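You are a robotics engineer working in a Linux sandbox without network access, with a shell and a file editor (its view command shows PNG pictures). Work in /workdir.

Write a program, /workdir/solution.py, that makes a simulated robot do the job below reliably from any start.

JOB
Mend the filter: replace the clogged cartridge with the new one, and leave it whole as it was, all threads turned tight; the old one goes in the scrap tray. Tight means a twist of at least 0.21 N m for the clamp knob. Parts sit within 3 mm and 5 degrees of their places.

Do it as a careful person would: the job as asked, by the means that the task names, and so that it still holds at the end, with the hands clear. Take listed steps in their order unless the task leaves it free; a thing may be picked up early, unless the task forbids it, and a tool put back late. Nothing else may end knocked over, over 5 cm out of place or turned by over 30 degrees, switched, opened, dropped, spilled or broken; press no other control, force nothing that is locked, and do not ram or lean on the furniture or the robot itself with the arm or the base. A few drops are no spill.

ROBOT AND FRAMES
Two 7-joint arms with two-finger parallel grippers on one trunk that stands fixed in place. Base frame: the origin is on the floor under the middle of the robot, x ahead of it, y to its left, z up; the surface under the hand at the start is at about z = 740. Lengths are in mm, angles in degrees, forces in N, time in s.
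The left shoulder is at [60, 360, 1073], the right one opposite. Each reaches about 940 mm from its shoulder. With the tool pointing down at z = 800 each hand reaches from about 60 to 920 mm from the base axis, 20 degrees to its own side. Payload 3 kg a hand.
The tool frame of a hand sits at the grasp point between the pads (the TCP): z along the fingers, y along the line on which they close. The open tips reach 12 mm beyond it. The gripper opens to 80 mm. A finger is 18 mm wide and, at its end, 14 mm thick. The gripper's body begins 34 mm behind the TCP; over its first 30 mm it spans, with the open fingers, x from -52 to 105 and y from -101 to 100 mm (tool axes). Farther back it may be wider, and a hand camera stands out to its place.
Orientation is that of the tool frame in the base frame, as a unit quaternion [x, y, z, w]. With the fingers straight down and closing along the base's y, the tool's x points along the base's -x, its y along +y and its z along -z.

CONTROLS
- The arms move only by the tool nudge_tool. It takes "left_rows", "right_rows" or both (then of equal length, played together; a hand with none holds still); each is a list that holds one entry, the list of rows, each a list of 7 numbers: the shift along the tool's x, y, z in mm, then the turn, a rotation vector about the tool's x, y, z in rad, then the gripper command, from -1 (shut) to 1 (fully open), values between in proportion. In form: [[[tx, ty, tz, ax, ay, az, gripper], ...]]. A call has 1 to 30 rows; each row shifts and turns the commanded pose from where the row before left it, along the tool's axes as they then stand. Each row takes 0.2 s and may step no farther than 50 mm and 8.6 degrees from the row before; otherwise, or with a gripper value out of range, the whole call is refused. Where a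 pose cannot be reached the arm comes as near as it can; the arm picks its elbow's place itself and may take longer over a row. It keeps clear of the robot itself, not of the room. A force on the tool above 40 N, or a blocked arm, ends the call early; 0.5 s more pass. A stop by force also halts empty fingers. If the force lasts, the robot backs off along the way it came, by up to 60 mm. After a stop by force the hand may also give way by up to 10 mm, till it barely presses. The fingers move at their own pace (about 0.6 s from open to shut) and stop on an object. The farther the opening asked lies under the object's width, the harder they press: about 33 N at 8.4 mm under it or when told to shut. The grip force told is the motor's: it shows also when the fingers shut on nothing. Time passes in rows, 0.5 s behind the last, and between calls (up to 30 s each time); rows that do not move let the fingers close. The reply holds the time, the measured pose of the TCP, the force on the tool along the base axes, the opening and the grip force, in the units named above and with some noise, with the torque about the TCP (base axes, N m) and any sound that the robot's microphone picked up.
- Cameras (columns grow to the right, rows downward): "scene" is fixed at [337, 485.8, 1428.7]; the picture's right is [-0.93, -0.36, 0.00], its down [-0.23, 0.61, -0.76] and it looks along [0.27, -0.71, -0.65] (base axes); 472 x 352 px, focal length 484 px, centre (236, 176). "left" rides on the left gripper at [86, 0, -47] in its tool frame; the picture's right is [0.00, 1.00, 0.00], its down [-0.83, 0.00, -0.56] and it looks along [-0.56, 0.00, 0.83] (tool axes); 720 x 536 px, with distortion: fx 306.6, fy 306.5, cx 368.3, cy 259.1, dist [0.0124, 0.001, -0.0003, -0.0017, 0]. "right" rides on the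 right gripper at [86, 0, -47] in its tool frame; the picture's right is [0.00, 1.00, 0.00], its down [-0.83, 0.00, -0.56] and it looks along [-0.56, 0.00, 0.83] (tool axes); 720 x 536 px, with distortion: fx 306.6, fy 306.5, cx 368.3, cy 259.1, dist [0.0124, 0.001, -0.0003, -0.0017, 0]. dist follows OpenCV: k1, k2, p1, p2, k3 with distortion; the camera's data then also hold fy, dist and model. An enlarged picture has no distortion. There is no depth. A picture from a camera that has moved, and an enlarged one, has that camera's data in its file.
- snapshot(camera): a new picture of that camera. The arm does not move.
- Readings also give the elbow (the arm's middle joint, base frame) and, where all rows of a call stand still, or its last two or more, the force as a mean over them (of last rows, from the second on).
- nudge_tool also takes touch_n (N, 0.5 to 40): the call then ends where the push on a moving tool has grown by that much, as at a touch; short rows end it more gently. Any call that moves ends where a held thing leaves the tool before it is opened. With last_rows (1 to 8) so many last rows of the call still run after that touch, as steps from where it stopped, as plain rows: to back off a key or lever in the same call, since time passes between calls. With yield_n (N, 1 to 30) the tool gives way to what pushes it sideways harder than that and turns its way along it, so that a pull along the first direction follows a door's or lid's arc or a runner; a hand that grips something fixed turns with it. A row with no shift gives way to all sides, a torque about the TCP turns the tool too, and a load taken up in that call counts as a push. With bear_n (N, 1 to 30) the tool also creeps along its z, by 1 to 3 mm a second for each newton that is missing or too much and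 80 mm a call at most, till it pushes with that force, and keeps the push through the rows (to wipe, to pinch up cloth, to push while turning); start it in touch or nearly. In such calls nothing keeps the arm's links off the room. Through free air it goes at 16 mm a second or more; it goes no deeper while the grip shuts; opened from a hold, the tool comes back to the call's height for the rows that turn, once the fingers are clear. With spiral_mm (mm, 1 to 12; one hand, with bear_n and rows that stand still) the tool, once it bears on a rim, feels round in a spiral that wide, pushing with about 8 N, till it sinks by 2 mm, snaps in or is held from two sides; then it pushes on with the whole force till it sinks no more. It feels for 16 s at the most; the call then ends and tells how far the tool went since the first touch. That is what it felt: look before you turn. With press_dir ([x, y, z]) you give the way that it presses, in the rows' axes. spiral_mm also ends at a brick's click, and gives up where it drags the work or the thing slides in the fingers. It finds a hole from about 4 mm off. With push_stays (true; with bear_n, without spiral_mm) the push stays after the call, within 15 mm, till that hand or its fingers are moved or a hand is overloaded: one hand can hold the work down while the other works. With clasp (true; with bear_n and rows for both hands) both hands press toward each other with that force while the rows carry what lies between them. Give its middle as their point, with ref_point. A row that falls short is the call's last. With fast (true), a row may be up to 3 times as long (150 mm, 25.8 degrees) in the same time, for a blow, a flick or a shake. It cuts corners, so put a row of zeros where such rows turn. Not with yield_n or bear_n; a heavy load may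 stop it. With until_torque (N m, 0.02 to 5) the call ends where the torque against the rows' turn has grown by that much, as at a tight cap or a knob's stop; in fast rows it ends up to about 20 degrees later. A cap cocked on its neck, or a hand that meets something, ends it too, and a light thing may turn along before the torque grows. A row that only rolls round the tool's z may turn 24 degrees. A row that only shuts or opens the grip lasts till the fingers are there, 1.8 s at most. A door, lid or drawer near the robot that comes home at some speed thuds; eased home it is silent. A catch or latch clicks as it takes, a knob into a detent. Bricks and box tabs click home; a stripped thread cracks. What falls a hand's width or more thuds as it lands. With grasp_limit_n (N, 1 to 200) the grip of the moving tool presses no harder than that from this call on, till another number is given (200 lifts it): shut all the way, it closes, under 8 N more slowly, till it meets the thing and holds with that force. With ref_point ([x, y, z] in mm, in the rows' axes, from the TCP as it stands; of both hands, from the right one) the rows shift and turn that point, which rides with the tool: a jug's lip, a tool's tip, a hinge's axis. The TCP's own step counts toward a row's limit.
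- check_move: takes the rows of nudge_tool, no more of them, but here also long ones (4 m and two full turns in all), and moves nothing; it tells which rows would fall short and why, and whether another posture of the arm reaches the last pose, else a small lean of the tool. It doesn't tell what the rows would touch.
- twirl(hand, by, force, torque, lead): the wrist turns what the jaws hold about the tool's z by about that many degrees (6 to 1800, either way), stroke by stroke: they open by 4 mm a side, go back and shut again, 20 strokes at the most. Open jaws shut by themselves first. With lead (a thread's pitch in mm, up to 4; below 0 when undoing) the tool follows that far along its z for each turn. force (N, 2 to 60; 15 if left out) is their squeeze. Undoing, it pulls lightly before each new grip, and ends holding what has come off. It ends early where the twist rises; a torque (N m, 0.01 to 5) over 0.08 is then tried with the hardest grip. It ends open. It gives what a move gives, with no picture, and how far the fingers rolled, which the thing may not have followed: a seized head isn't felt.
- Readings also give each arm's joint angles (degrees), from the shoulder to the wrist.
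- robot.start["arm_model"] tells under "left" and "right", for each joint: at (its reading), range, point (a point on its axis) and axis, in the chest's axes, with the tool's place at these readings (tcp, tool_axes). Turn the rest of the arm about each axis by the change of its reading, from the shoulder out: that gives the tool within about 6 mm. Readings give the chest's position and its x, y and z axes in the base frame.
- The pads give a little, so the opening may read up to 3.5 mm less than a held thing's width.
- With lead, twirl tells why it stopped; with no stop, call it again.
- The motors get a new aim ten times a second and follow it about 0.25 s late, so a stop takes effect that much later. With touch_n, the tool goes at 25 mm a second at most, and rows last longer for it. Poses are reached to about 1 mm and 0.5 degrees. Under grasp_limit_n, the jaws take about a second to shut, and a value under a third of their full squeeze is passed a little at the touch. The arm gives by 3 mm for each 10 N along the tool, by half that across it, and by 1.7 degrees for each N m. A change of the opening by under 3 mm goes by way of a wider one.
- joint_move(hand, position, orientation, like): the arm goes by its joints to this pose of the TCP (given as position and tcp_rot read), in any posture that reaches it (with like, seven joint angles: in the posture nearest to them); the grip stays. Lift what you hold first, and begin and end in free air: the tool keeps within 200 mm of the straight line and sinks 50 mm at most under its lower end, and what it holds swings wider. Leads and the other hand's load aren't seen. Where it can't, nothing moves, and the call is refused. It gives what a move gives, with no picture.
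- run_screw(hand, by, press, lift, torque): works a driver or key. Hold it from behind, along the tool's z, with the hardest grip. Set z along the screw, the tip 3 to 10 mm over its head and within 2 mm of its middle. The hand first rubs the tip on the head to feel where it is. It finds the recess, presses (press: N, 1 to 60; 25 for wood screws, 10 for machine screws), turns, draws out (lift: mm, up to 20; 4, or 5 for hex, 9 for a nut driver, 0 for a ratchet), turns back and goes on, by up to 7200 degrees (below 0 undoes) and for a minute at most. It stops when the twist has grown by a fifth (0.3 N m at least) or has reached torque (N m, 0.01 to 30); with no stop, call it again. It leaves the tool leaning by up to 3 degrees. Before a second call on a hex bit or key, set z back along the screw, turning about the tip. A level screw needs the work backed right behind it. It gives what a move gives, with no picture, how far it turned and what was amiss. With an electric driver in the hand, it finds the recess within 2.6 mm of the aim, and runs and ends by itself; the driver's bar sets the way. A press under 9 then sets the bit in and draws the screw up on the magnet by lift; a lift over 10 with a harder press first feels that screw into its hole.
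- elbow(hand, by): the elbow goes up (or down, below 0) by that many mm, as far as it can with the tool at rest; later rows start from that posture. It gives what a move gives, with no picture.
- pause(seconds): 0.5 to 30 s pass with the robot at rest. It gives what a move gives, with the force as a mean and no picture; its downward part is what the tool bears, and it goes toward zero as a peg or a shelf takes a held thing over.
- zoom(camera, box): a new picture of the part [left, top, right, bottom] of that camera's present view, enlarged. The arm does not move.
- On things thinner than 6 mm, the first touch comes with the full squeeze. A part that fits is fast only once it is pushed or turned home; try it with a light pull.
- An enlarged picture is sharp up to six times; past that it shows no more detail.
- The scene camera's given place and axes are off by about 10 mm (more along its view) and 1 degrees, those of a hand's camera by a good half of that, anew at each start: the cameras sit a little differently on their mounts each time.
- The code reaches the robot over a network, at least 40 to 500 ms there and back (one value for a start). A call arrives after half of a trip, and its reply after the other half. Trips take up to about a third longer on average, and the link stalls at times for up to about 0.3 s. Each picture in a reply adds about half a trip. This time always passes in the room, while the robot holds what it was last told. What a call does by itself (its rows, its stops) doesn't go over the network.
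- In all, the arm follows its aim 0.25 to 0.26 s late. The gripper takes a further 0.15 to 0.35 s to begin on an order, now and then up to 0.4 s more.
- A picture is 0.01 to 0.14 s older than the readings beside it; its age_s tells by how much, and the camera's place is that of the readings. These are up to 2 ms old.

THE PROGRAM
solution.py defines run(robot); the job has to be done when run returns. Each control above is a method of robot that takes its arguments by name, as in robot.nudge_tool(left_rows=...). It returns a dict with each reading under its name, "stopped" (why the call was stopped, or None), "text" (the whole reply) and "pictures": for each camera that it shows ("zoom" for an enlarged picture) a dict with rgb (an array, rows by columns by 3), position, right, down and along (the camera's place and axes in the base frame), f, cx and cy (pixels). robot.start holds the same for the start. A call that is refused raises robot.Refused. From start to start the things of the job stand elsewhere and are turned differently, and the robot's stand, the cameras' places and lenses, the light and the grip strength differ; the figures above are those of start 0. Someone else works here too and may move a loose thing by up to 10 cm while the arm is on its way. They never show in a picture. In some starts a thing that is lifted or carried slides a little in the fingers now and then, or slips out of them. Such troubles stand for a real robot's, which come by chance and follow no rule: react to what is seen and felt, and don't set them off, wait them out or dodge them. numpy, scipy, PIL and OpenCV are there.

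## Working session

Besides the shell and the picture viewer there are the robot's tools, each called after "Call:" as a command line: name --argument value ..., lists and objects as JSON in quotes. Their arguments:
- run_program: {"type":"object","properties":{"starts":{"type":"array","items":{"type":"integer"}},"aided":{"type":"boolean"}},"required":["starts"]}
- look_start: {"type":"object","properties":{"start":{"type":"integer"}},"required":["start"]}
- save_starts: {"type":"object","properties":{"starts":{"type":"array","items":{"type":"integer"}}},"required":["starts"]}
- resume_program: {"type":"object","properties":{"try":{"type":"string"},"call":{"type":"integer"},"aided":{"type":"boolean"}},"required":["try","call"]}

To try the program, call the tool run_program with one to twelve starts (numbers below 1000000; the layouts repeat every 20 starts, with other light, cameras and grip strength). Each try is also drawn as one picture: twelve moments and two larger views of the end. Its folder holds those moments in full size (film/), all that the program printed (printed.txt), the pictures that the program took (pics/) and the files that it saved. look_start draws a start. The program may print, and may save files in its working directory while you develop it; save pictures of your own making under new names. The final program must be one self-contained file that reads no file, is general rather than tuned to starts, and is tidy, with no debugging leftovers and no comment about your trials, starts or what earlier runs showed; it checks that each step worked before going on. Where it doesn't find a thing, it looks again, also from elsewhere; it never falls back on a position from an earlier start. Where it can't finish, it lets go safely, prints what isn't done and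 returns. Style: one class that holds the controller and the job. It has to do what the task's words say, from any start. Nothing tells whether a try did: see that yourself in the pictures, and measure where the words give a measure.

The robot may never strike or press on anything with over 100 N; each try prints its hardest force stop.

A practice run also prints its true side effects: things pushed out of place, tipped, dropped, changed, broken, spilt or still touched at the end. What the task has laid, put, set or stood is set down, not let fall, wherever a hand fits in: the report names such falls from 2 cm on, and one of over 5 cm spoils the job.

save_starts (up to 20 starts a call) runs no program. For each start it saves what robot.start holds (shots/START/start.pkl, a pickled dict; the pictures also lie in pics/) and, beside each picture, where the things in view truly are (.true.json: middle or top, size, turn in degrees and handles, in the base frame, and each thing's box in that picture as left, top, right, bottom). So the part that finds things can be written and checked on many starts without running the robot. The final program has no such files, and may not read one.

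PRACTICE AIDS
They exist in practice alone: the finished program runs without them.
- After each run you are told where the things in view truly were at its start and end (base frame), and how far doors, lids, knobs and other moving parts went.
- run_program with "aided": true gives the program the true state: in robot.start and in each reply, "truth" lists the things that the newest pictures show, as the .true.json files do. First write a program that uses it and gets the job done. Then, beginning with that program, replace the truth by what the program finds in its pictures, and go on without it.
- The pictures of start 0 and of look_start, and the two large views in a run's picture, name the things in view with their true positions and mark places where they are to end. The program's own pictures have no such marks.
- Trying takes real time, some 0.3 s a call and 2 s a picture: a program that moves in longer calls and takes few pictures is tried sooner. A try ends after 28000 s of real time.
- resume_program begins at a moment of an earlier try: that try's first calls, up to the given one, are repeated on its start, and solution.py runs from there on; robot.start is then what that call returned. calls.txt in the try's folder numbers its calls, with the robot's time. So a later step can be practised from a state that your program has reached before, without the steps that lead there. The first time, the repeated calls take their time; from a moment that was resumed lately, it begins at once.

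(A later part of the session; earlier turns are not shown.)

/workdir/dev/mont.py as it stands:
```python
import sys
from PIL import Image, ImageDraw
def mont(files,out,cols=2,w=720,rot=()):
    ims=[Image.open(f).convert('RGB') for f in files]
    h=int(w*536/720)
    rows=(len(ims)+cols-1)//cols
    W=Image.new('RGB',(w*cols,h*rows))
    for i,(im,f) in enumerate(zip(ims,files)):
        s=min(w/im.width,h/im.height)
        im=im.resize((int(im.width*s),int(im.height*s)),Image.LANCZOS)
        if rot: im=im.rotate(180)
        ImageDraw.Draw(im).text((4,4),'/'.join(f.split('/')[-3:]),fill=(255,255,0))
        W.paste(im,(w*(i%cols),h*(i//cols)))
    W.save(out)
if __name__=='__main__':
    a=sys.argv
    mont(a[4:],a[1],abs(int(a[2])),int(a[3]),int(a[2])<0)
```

View /workdir/dev/m.png

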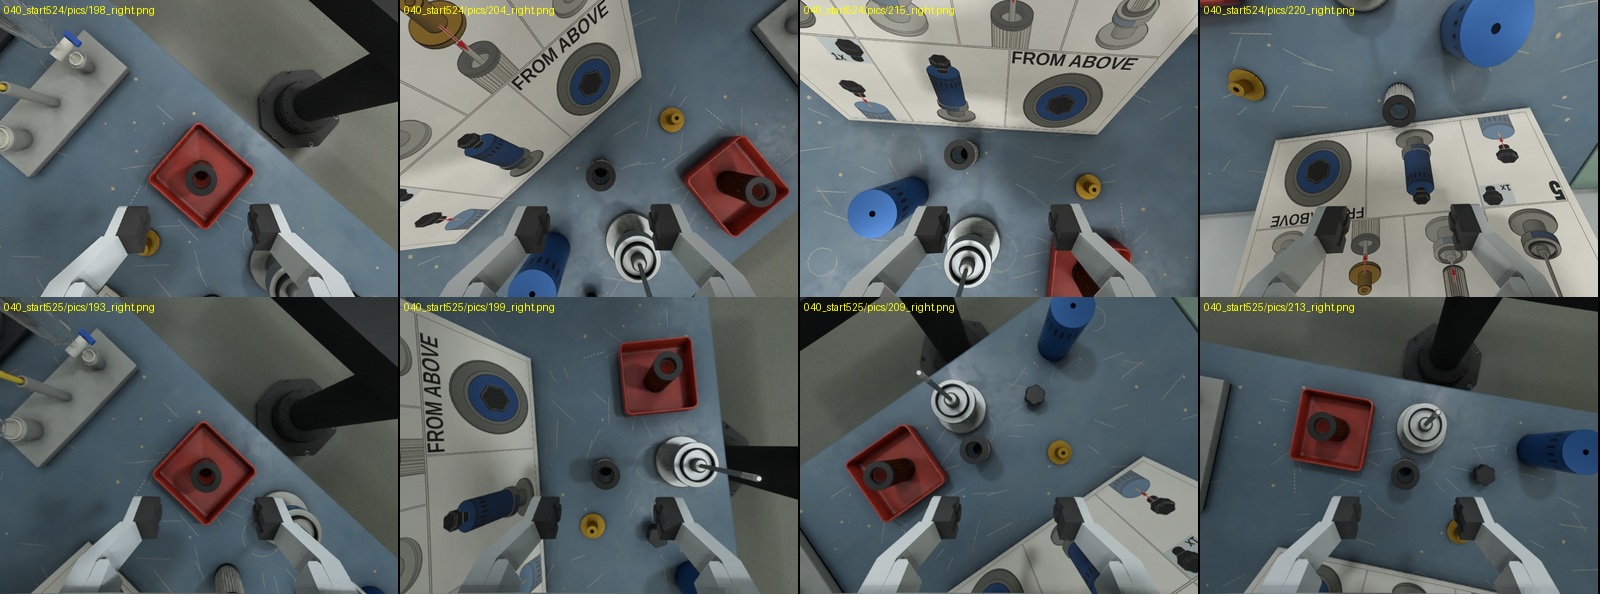

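Call:
run_program --starts '[7028,7029,7030,7031,7032,7033,7034,7035,7036,7037,7038,7039]'

```text
start 7028: the program ran to its end; ended at 767 s after 349 calls; force stops 0; side effects: none; picture: runs/041_start7028/film.png
truly, at the start (base frame, mm): filter base middle [612.0, 287.0, 817.0], turned -111.0 degrees; new cartridge middle [524.0, 57.0, 770.0], turned 74.0 degrees; filter hood middle [612.0, 287.0, 839.0], turned -111.0 degrees; clamp knob middle [612.0, 287.0, 897.0], turned -111.0 degrees; scrap top [565.0, -155.0, 744.0], turned -90.0 degrees; hose plug middle [355.0, 565.0, 747.0], turned -180.0 degrees; hose plug middle [400.0, 600.0, 747.0], turned -180.0 degrees; hose plug middle [445.0, 645.0, 747.0], turned -180.0 degrees; scrap tray middle [565.0, -155.0, 754.0], turned -90.0 degrees; dropping funnel middle [552.0, -400.0, 846.0], turned -90.0 degrees; yellow thermometer middle [630.0, -400.0, 861.0], turned -90.0 degrees
truly, at the end (base frame, mm): filter base middle [613.0, 285.0, 817.0], turned -105.0 degrees; filter hood middle [613.0, 284.0, 839.0], turned -131.0 degrees; clamp knob middle [613.0, 285.0, 897.0], turned -60.0 degrees; clogged cartridge middle [564.0, -155.0, 774.0], turned -71.0 degrees; scrap top [565.0, -155.0, 744.0], turned -90.0 degrees; dropping funnel middle [552.0, -400.0, 846.0], turned -90.0 degrees; yellow thermometer middle [630.0, -400.0, 861.0], turned -90.0 degrees; bulb condenser middle [716.0, -400.0, 850.0], turned -90.0 degrees
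Trying again, as the hood isn't between the fingers.
The filter is mended.

start 7029: the program ran to its end; ended at 818 s after 331 calls; force stops 0; side effects: none; picture: runs/041_start7029/film.png
truly, at the start (base frame, mm): filter base middle [623.0, -96.0, 817.0], turned -57.0 degrees; new cartridge middle [460.0, -3.0, 770.0], turned 66.0 degrees; filter hood middle [623.0, -96.0, 839.0], turned -57.0 degrees; clamp knob middle [623.0, -96.0, 897.0], turned -57.0 degrees; scrap top [515.0, -255.0, 744.0], turned -90.0 degrees; yellow thermometer middle [580.0, -500.0, 861.0], turned -90.0 degrees; dropping funnel middle [502.0, -500.0, 846.0], turned -90.0 degrees; scrap tray middle [515.0, -255.0, 754.0], turned -90.0 degrees; bulb condenser middle [666.0, -500.0, 850.0], turned -90.0 degrees; leaflet middle [804.0, -12.0, 873.0], turned -88.0 degrees; glassware holder middle [580.0, -500.0, 782.0], turned -90.0 degrees
truly, at the end (base frame, mm): filter base middle [625.0, -93.0, 817.0], turned -59.0 degrees; filter hood middle [625.0, -92.0, 839.0], turned -58.0 degrees; clamp knob middle [625.0, -93.0, 897.0], turned 96.0 degrees; clogged cartridge middle [514.0, -254.0, 774.0], turned 143.0 degrees; scrap top [515.0, -255.0, 744.0], turned -90.0 degrees; dropping funnel middle [502.0, -500.0, 846.0], turned -90.0 degrees; yellow thermometer middle [580.0, -500.0, 861.0], turned -90.0 degrees; bulb condenser middle [666.0, -500.0, 850.0], turned -90.0 degrees; hose plug middle [350.0, 500.0, 747.0], turned -180.0 degrees; hose plug middle [305.0, 465.0, 747.0], turned -180.0 degrees; scrap tray middle [515.0, -255.0, 754.0], turned -90.0 degrees; glassware holder middle [580.0, -500.0, 782.0], turned -90.0 degrees
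The filter is mended.

start 7030: the program ran to its end; ended at 771 s after 326 calls; force stops 0; side effects: none; picture: runs/041_start7030/film.png
truly, at the start (base frame, mm): filter base middle [554.0, 55.0, 817.0], turned -168.0 degrees; new cartridge middle [506.0, 224.0, 770.0], turned -110.0 degrees; filter hood middle [554.0, 55.0, 839.0], turned -168.0 degrees; clamp knob middle [554.0, 55.0, 897.0], turned -168.0 degrees; scrap top [515.0, -205.0, 744.0], turned -90.0 degrees; yellow thermometer middle [580.0, -450.0, 861.0], turned -90.0 degrees; bulb condenser middle [666.0, -450.0, 850.0], turned -90.0 degrees; dropping funnel middle [502.0, -450.0, 846.0], turned -90.0 degrees; scrap tray middle [515.0, -205.0, 754.0], turned -90.0 degrees; glassware holder middle [580.0, -450.0, 782.0], turned -90.0 degrees
truly, at the end (base frame, mm): filter base middle [555.0, 60.0, 817.0], turned -168.0 degrees; filter hood middle [555.0, 59.0, 839.0], turned -168.0 degrees; clamp knob middle [555.0, 60.0, 897.0], turned -64.0 degrees; clogged cartridge middle [516.0, -203.0, 774.0], turned -98.0 degrees; scrap top [515.0, -205.0, 744.0], turned -90.0 degrees; dropping funnel middle [502.0, -450.0, 846.0], turned -90.0 degrees; yellow thermometer middle [580.0, -450.0, 861.0], turned -90.0 degrees; bulb condenser middle [666.0, -450.0, 850.0], turned -90.0 degrees; glassware holder middle [580.0, -450.0, 782.0], turned -90.0 degrees; hose plug middle [305.0, 515.0, 747.0], turned -180.0 degrees; hose plug middle [350.0, 550.0, 747.0], turned -180.0 degrees
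The filter is mended.

start 7031: the program ran to its end; ended at 795 s after 354 calls; force stops 0; side effects: none; picture: runs/041_start7031/film.png
truly, at the start (base frame, mm): filter base middle [626.0, 21.0, 817.0], turned -166.0 degrees; new cartridge middle [593.0, 123.0, 770.0], turned -25.0 degrees; filter hood middle [626.0, 21.0, 839.0], turned -166.0 degrees; clamp knob middle [626.0, 21.0, 897.0], turned -166.0 degrees; scrap top [565.0, -155.0, 744.0], turned -90.0 degrees; yellow thermometer middle [630.0, -400.0, 861.0], turned -90.0 degrees; dropping funnel middle [552.0, -400.0, 846.0], turned -90.0 degrees; bulb condenser middle [716.0, -400.0, 850.0], turned -90.0 degrees; scrap tray middle [565.0, -155.0, 754.0], turned -90.0 degrees; glassware holder middle [630.0, -400.0, 782.0], turned -90.0 degrees; leaflet middle [842.0, -29.0, 873.0], turned -99.0 degrees
truly, at the end (base frame, mm): filter base middle [627.0, 23.0, 817.0], turned -167.0 degrees; filter hood middle [626.0, 24.0, 839.0], turned -166.0 degrees; clamp knob middle [627.0, 23.0, 897.0], turned -66.0 degrees; clogged cartridge middle [566.0, -155.0, 774.0], turned -89.0 degrees; scrap top [565.0, -155.0, 744.0], turned -90.0 degrees; dropping funnel middle [552.0, -400.0, 846.0], turned -90.0 degrees; yellow thermometer middle [630.0, -400.0, 861.0], turned -90.0 degrees; bulb condenser middle [716.0, -400.0, 850.0], turned -90.0 degrees
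The filter is mended.

start 7032: the program ran to its end; ended at 747 s after 325 calls; force stops 0; side effects: none; picture: runs/041_start7032/film.png
truly, at the start (base frame, mm): filter base middle [537.0, 73.0, 817.0], turned -38.0 degrees; new cartridge middle [639.0, 130.0, 770.0], turned -91.0 degrees; filter hood middle [537.0, 73.0, 839.0], turned -38.0 degrees; clamp knob middle [537.0, 73.0, 897.0], turned -38.0 degrees; scrap top [515.0, -105.0, 744.0], turned -90.0 degrees; yellow thermometer middle [580.0, -350.0, 861.0], turned -90.0 degrees; dropping funnel middle [502.0, -350.0, 846.0], turned -90.0 degrees; bulb condenser middle [666.0, -350.0, 850.0], turned -90.0 degrees; scrap tray middle [515.0, -105.0, 754.0], turned -90.0 degrees
truly, at the end (base frame, mm): filter base middle [535.0, 75.0, 817.0], turned -35.0 degrees; filter hood middle [534.0, 75.0, 839.0], turned -36.0 degrees; clamp knob middle [535.0, 75.0, 897.0], turned -9.0 degrees; clogged cartridge middle [515.0, -105.0, 774.0], turned 12.0 degrees; scrap top [515.0, -105.0, 744.0], turned -90.0 degrees; dropping funnel middle [502.0, -350.0, 846.0], turned -90.0 degrees; yellow thermometer middle [580.0, -350.0, 861.0], turned -90.0 degrees; bulb condenser middle [666.0, -350.0, 850.0], turned -90.0 degrees; glassware holder middle [580.0, -350.0, 782.0], turned -90.0 degrees
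The filter is mended.

start 7033: the program ran to its end; ended at 734 s after 336 calls; force stops 0; side effects: none; picture: runs/041_start7033/film.png
truly, at the start (base frame, mm): filter base middle [554.0, -66.0, 817.0], turned -143.0 degrees; new cartridge middle [590.0, 99.0, 770.0], turned 171.0 degrees; filter hood middle [554.0, -66.0, 839.0], turned -143.0 degrees; clamp knob middle [554.0, -66.0, 897.0], turned -143.0 degrees; scrap top [515.0, -205.0, 744.0], turned -90.0 degrees; yellow thermometer middle [580.0, -450.0, 861.0], turned -90.0 degrees; dropping funnel middle [502.0, -450.0, 846.0], turned -90.0 degrees; leaflet middle [744.0, -35.0, 873.0], turned -94.0 degrees; bulb condenser middle [666.0, -450.0, 850.0], turned -90.0 degrees; scrap tray middle [515.0, -205.0, 754.0], turned -90.0 degrees; glassware holder middle [580.0, -450.0, 782.0], turned -90.0 degrees
truly, at the end (base frame, mm): filter base middle [555.0, -66.0, 817.0], turned -142.0 degrees; filter hood middle [555.0, -66.0, 839.0], turned -142.0 degrees; clamp knob middle [555.0, -66.0, 897.0], turned 64.0 degrees; clogged cartridge middle [514.0, -205.0, 774.0], turned 85.0 degrees; scrap top [515.0, -205.0, 744.0], turned -90.0 degrees; dropping funnel middle [502.0, -450.0, 846.0], turned -90.0 degrees; yellow thermometer middle [580.0, -450.0, 861.0], turned -90.0 degrees; bulb condenser middle [666.0, -450.0, 850.0], turned -90.0 degrees; glassware holder middle [580.0, -450.0, 782.0], turned -90.0 degrees
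The filter is mended.

start 7034: the program ran to its end; ended at 749 s after 347 calls; force stops 0; side effects: none; picture: runs/041_start7034/film.png
truly, at the start (base frame, mm): filter base middle [621.0, 43.0, 817.0], turned -144.0 degrees; new cartridge middle [630.0, 151.0, 770.0], turned 3.0 degrees; filter hood middle [621.0, 43.0, 839.0], turned -144.0 degrees; clamp knob middle [621.0, 43.0, 897.0], turned -144.0 degrees; scrap top [515.0, -105.0, 744.0], turned -90.0 degrees; dropping funnel middle [502.0, -350.0, 846.0], turned -90.0 degrees; yellow thermometer middle [580.0, -350.0, 861.0], turned -90.0 degrees; bulb condenser middle [666.0, -350.0, 850.0], turned -90.0 degrees; scrap tray middle [515.0, -105.0, 754.0], turned -90.0 degrees; leaflet middle [808.0, 89.0, 873.0], turned -88.0 degrees; glassware holder middle [580.0, -350.0, 782.0], turned -90.0 degrees
truly, at the end (base frame, mm): filter base middle [623.0, 42.0, 817.0], turned -145.0 degrees; filter hood middle [623.0, 41.0, 839.0], turned -144.0 degrees; clamp knob middle [623.0, 42.0, 897.0], turned 50.0 degrees; clogged cartridge middle [515.0, -106.0, 774.0], turned 149.0 degrees; scrap top [515.0, -105.0, 744.0], turned -90.0 degrees; dropping funnel middle [502.0, -350.0, 846.0], turned -90.0 degrees; yellow thermometer middle [580.0, -350.0, 861.0], turned -90.0 degrees; bulb condenser middle [666.0, -350.0, 850.0], turned -90.0 degrees; glassware holder middle [580.0, -350.0, 782.0], turned -90.0 degrees
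The filter is mended.

start 7035: the program ran to its end; ended at 780 s after 336 calls; force stops 0; side effects: none; picture: runs/041_start7035/film.png
truly, at the start (base frame, mm): filter base middle [609.0, -8.0, 817.0], turned -103.0 degrees; new cartridge middle [581.0, 253.0, 770.0], turned -18.0 degrees; filter hood middle [609.0, -8.0, 839.0], turned -103.0 degrees; clamp knob middle [609.0, -8.0, 897.0], turned -103.0 degrees; scrap top [515.0, -205.0, 744.0], turned -90.0 degrees; yellow thermometer middle [580.0, -450.0, 861.0], turned -90.0 degrees; dropping funnel middle [502.0, -450.0, 846.0], turned -90.0 degrees; bulb condenser middle [666.0, -450.0, 850.0], turned -90.0 degrees; scrap tray middle [515.0, -205.0, 754.0], turned -90.0 degrees; leaflet middle [809.0, -41.0, 873.0], turned -93.0 degrees
truly, at the end (base frame, mm): filter base middle [608.0, -11.0, 817.0], turned -104.0 degrees; filter hood middle [608.0, -10.0, 839.0], turned -103.0 degrees; clamp knob middle [608.0, -11.0, 897.0], turned 57.0 degrees; clogged cartridge middle [513.0, -205.0, 774.0], turned -87.0 degrees; scrap top [515.0, -205.0, 744.0], turned -90.0 degrees; dropping funnel middle [502.0, -450.0, 846.0], turned -90.0 degrees; yellow thermometer middle [580.0, -450.0, 861.0], turned -90.0 degrees; bulb condenser middle [666.0, -450.0, 850.0], turned -90.0 degrees; glassware holder middle [580.0, -450.0, 782.0], turned -90.0 degrees
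The filter is mended.

start 7036: the program ran to its end; ended at 736 s after 338 calls; force stops 0; side effects: none; picture: runs/041_start7036/film.png
truly, at the start (base frame, mm): filter base middle [544.0, 151.0, 817.0], turned -100.0 degrees; new cartridge middle [709.0, 201.0, 770.0], turned -10.0 degrees; filter hood middle [544.0, 151.0, 839.0], turned -100.0 degrees; clamp knob middle [544.0, 151.0, 897.0], turned -100.0 degrees; scrap top [630.0, -34.0, 744.0], turned -29.0 degrees; scrap tray middle [630.0, -34.0, 754.0], turned -29.0 degrees; hose plug middle [350.0, 500.0, 747.0], turned -180.0 degrees; hose plug middle [305.0, 465.0, 747.0], turned -180.0 degrees
truly, at the end (base frame, mm): filter base middle [543.0, 154.0, 817.0], turned -101.0 degrees; filter hood middle [542.0, 154.0, 839.0], turned -101.0 degrees; clamp knob middle [543.0, 154.0, 897.0], turned -67.0 degrees; clogged cartridge middle [629.0, -33.0, 774.0], turned -67.0 degrees; scrap top [630.0, -34.0, 744.0], turned -29.0 degrees; dropping funnel middle [502.0, -500.0, 846.0], turned -90.0 degrees; yellow thermometer middle [580.0, -500.0, 861.0], turned -90.0 degrees; bulb condenser middle [666.0, -500.0, 850.0], turned -90.0 degrees; glassware holder middle [580.0, -500.0, 782.0], turned -90.0 degrees
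The filter is mended.

start 7037: the program ran to its end; ended at 820 s after 352 calls; force stops 0; side effects: none; picture: runs/041_start7037/film.png
truly, at the start (base frame, mm): filter base middle [642.0, 130.0, 817.0], turned -78.0 degrees; new cartridge middle [523.0, 196.0, 770.0], turned -105.0 degrees; filter hood middle [642.0, 130.0, 839.0], turned -78.0 degrees; clamp knob middle [642.0, 130.0, 897.0], turned -78.0 degrees; scrap top [565.0, -105.0, 744.0], turned -90.0 degrees; dropping funnel middle [552.0, -350.0, 846.0], turned -90.0 degrees; yellow thermometer middle [630.0, -350.0, 861.0], turned -90.0 degrees; bulb condenser middle [716.0, -350.0, 850.0], turned -90.0 degrees; scrap tray middle [565.0, -105.0, 754.0], turned -90.0 degrees
truly, at the end (base frame, mm): filter base middle [640.0, 130.0, 817.0], turned -78.0 degrees; filter hood middle [640.0, 131.0, 839.0], turned -78.0 degrees; clamp knob middle [640.0, 130.0, 897.0], turned 127.0 degrees; clogged cartridge middle [566.0, -106.0, 774.0], turned -166.0 degrees; scrap top [565.0, -105.0, 744.0], turned -90.0 degrees; dropping funnel middle [552.0, -350.0, 846.0], turned -90.0 degrees; yellow thermometer middle [630.0, -350.0, 861.0], turned -90.0 degrees; bulb condenser middle [716.0, -350.0, 850.0], turned -90.0 degrees
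The filter is mended.

start 7038: the program ran to its end; ended at 749 s after 329 calls; force stops 0; side effects: none; picture: runs/041_start7038/film.png
truly, at the start (base frame, mm): filter base middle [616.0, -92.0, 817.0], turned -12.0 degrees; new cartridge middle [714.0, 67.0, 770.0], turned 157.0 degrees; filter hood middle [616.0, -92.0, 839.0], turned -12.0 degrees; clamp knob middle [616.0, -92.0, 897.0], turned -12.0 degrees; scrap top [515.0, -305.0, 744.0], turned -90.0 degrees; dropping funnel middle [502.0, -550.0, 846.0], turned -90.0 degrees; yellow thermometer middle [580.0, -550.0, 861.0], turned -90.0 degrees; scrap tray middle [515.0, -305.0, 754.0], turned -90.0 degrees; bulb condenser middle [666.0, -550.0, 850.0], turned -90.0 degrees
truly, at the end (base frame, mm): filter base middle [616.0, -91.0, 817.0], turned -13.0 degrees; filter hood middle [615.0, -90.0, 839.0], turned -13.0 degrees; clamp knob middle [616.0, -91.0, 897.0], turned -5.0 degrees; clogged cartridge middle [514.0, -305.0, 774.0], turned -76.0 degrees; scrap top [515.0, -305.0, 744.0], turned -90.0 degrees; dropping funnel middle [502.0, -550.0, 846.0], turned -90.0 degrees; yellow thermometer middle [580.0, -550.0, 861.0], turned -90.0 degrees; bulb condenser middle [666.0, -550.0, 850.0], turned -90.0 degrees; scrap tray middle [515.0, -305.0, 754.0], turned -90.0 degrees
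The filter is mended.

start 7039: the program ran to its end; ended at 738 s after 340 calls; force stops 0; side effects: none; picture: runs/041_start7039/film.png
truly, at the start (base frame, mm): filter base middle [540.0, 46.0, 817.0], turned -108.0 degrees; new cartridge middle [649.0, 157.0, 770.0], turned 90.0 degrees; filter hood middle [540.0, 46.0, 839.0], turned -108.0 degrees; clamp knob middle [540.0, 46.0, 897.0], turned -108.0 degrees; scrap top [567.0, -124.0, 744.0], turned 129.0 degrees; scrap tray middle [567.0, -124.0, 754.0], turned 129.0 degrees; leaflet middle [823.0, -176.0, 873.0], turned -88.0 degrees
truly, at the end (base frame, mm): filter base middle [540.0, 39.0, 817.0], turned -112.0 degrees; filter hood middle [540.0, 39.0, 839.0], turned -112.0 degrees; clamp knob middle [540.0, 39.0, 897.0], turned -180.0 degrees; clogged cartridge middle [568.0, -124.0, 774.0], turned -88.0 degrees; scrap top [567.0, -124.0, 744.0], turned 129.0 degrees; dropping funnel middle [502.0, -550.0, 846.0], turned -90.0 degrees; yellow thermometer middle [580.0, -550.0, 861.0], turned -90.0 degrees; hose plug middle [350.0, 450.0, 747.0], turned -180.0 degrees; hose plug middle [395.0, 495.0, 747.0], turned -180.0 degrees; bulb condenser middle [666.0, -550.0, 850.0], turned -90.0 degrees; hose plug middle [305.0, 415.0, 747.0], turned -180.0 degrees
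The filter is mended.
```

```bash
cd /workdir && md5sum solution.py dev/final.py runs/041_start7028/solution.py && grep -nE "truth|open\(|pickle|start[0-9]" solution.py; echo "--- retries in the 36 tries of this file"; grep -H "Trying again\|Gave up" runs/0{39,40,41}_start*/printed.txt; echo "mended: $(cat runs/0{39,40,41}_start*/printed.txt | grep -c 'is mended')"
python3 - <<'E'
import glob,sys
sys.path.insert(0,'dev')
from mont import mont
files=[]
for run in ('041_start7028','039_start508','039_start515'):
    calls=[l.split() for l in open(f'runs/{run}/calls.txt')]
    k=next(i for i,c in enumerate(calls) if c[-1]=='pause')
    n=sum(c[-1]=='snapshot' for c in calls[:k])
    pics=[p for p in sorted(glob.glob(f'runs/{run}/pics/*.png')) if '/000_' not in p]
    files+=pics[n-2:n+1]
mont(files,'dev/m.png',3,420)
E
```

```text
bb2c310b3d9b21d9515fd8cf4378ba75  solution.py
bb2c310b3d9b21d9515fd8cf4378ba75  dev/final.py
bb2c310b3d9b21d9515fd8cf4378ba75  runs/041_start7028/solution.py
--- retries in the 36 tries of this file
runs/039_start508/printed.txt:Trying again, as the new cartridge isn't between the fingers.
runs/039_start512/printed.txt:Trying again, as the plate has slipped out.
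runs/039_start515/printed.txt:Trying again, as the hood isn't between the fingers.
runs/040_start524/printed.txt:Trying again, as something is in the right hand's way.
runs/040_start525/printed.txt:Trying again, as something is in the right hand's way.
runs/040_start527/printed.txt:Trying again, as the knob has caught on its thread.
runs/040_start527/printed.txt:Trying again, as the hood has slipped out.
runs/040_start527/printed.txt:Trying again, as the hood doesn't sit in the fingers as it should.
runs/041_start7028/printed.txt:Trying again, as the hood isn't between the fingers.
mended: 36
```

View /workdir/runs/041_start7028/film.png

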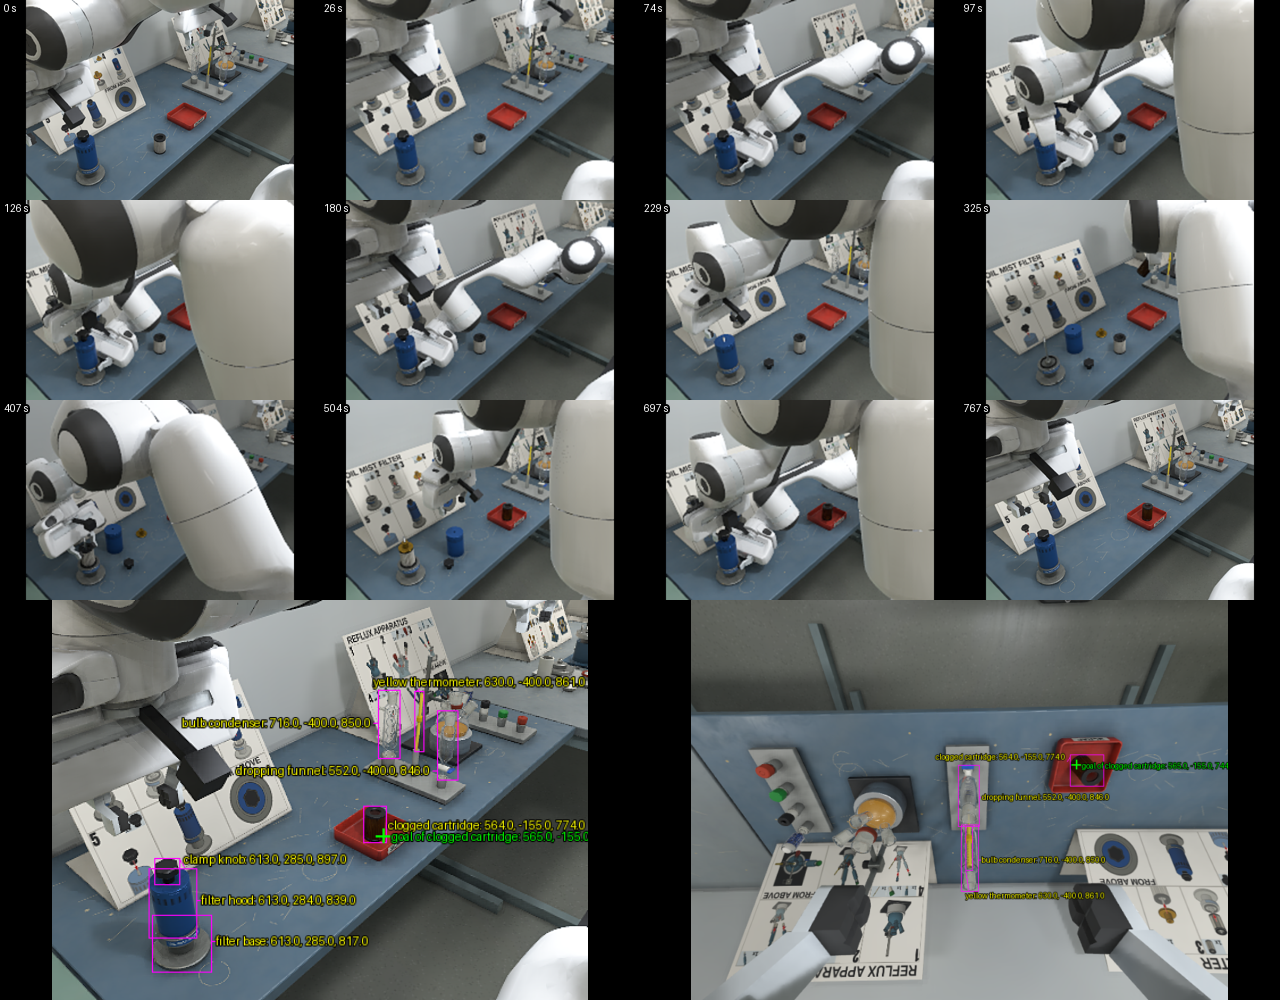

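View /workdir/dev/m.png

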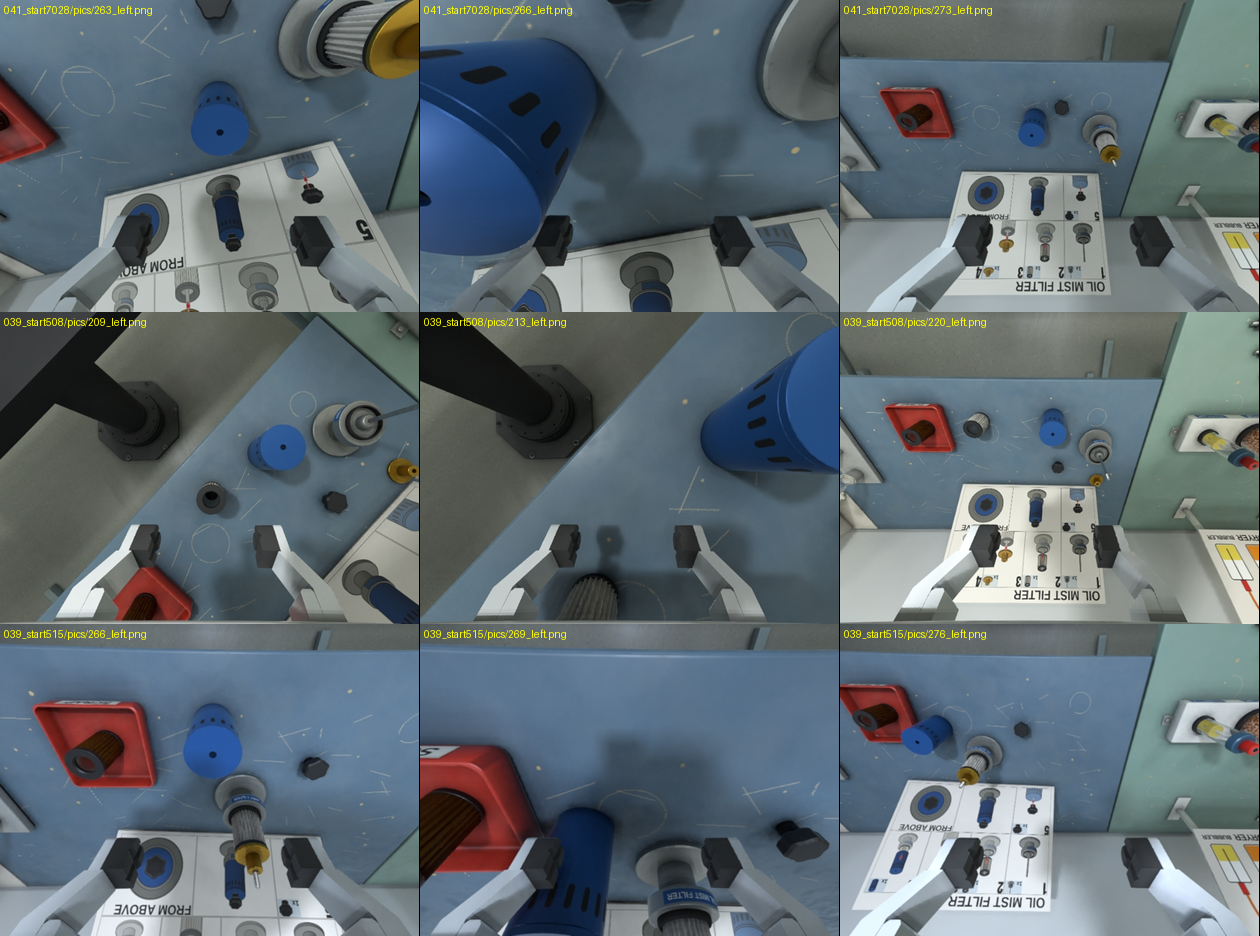

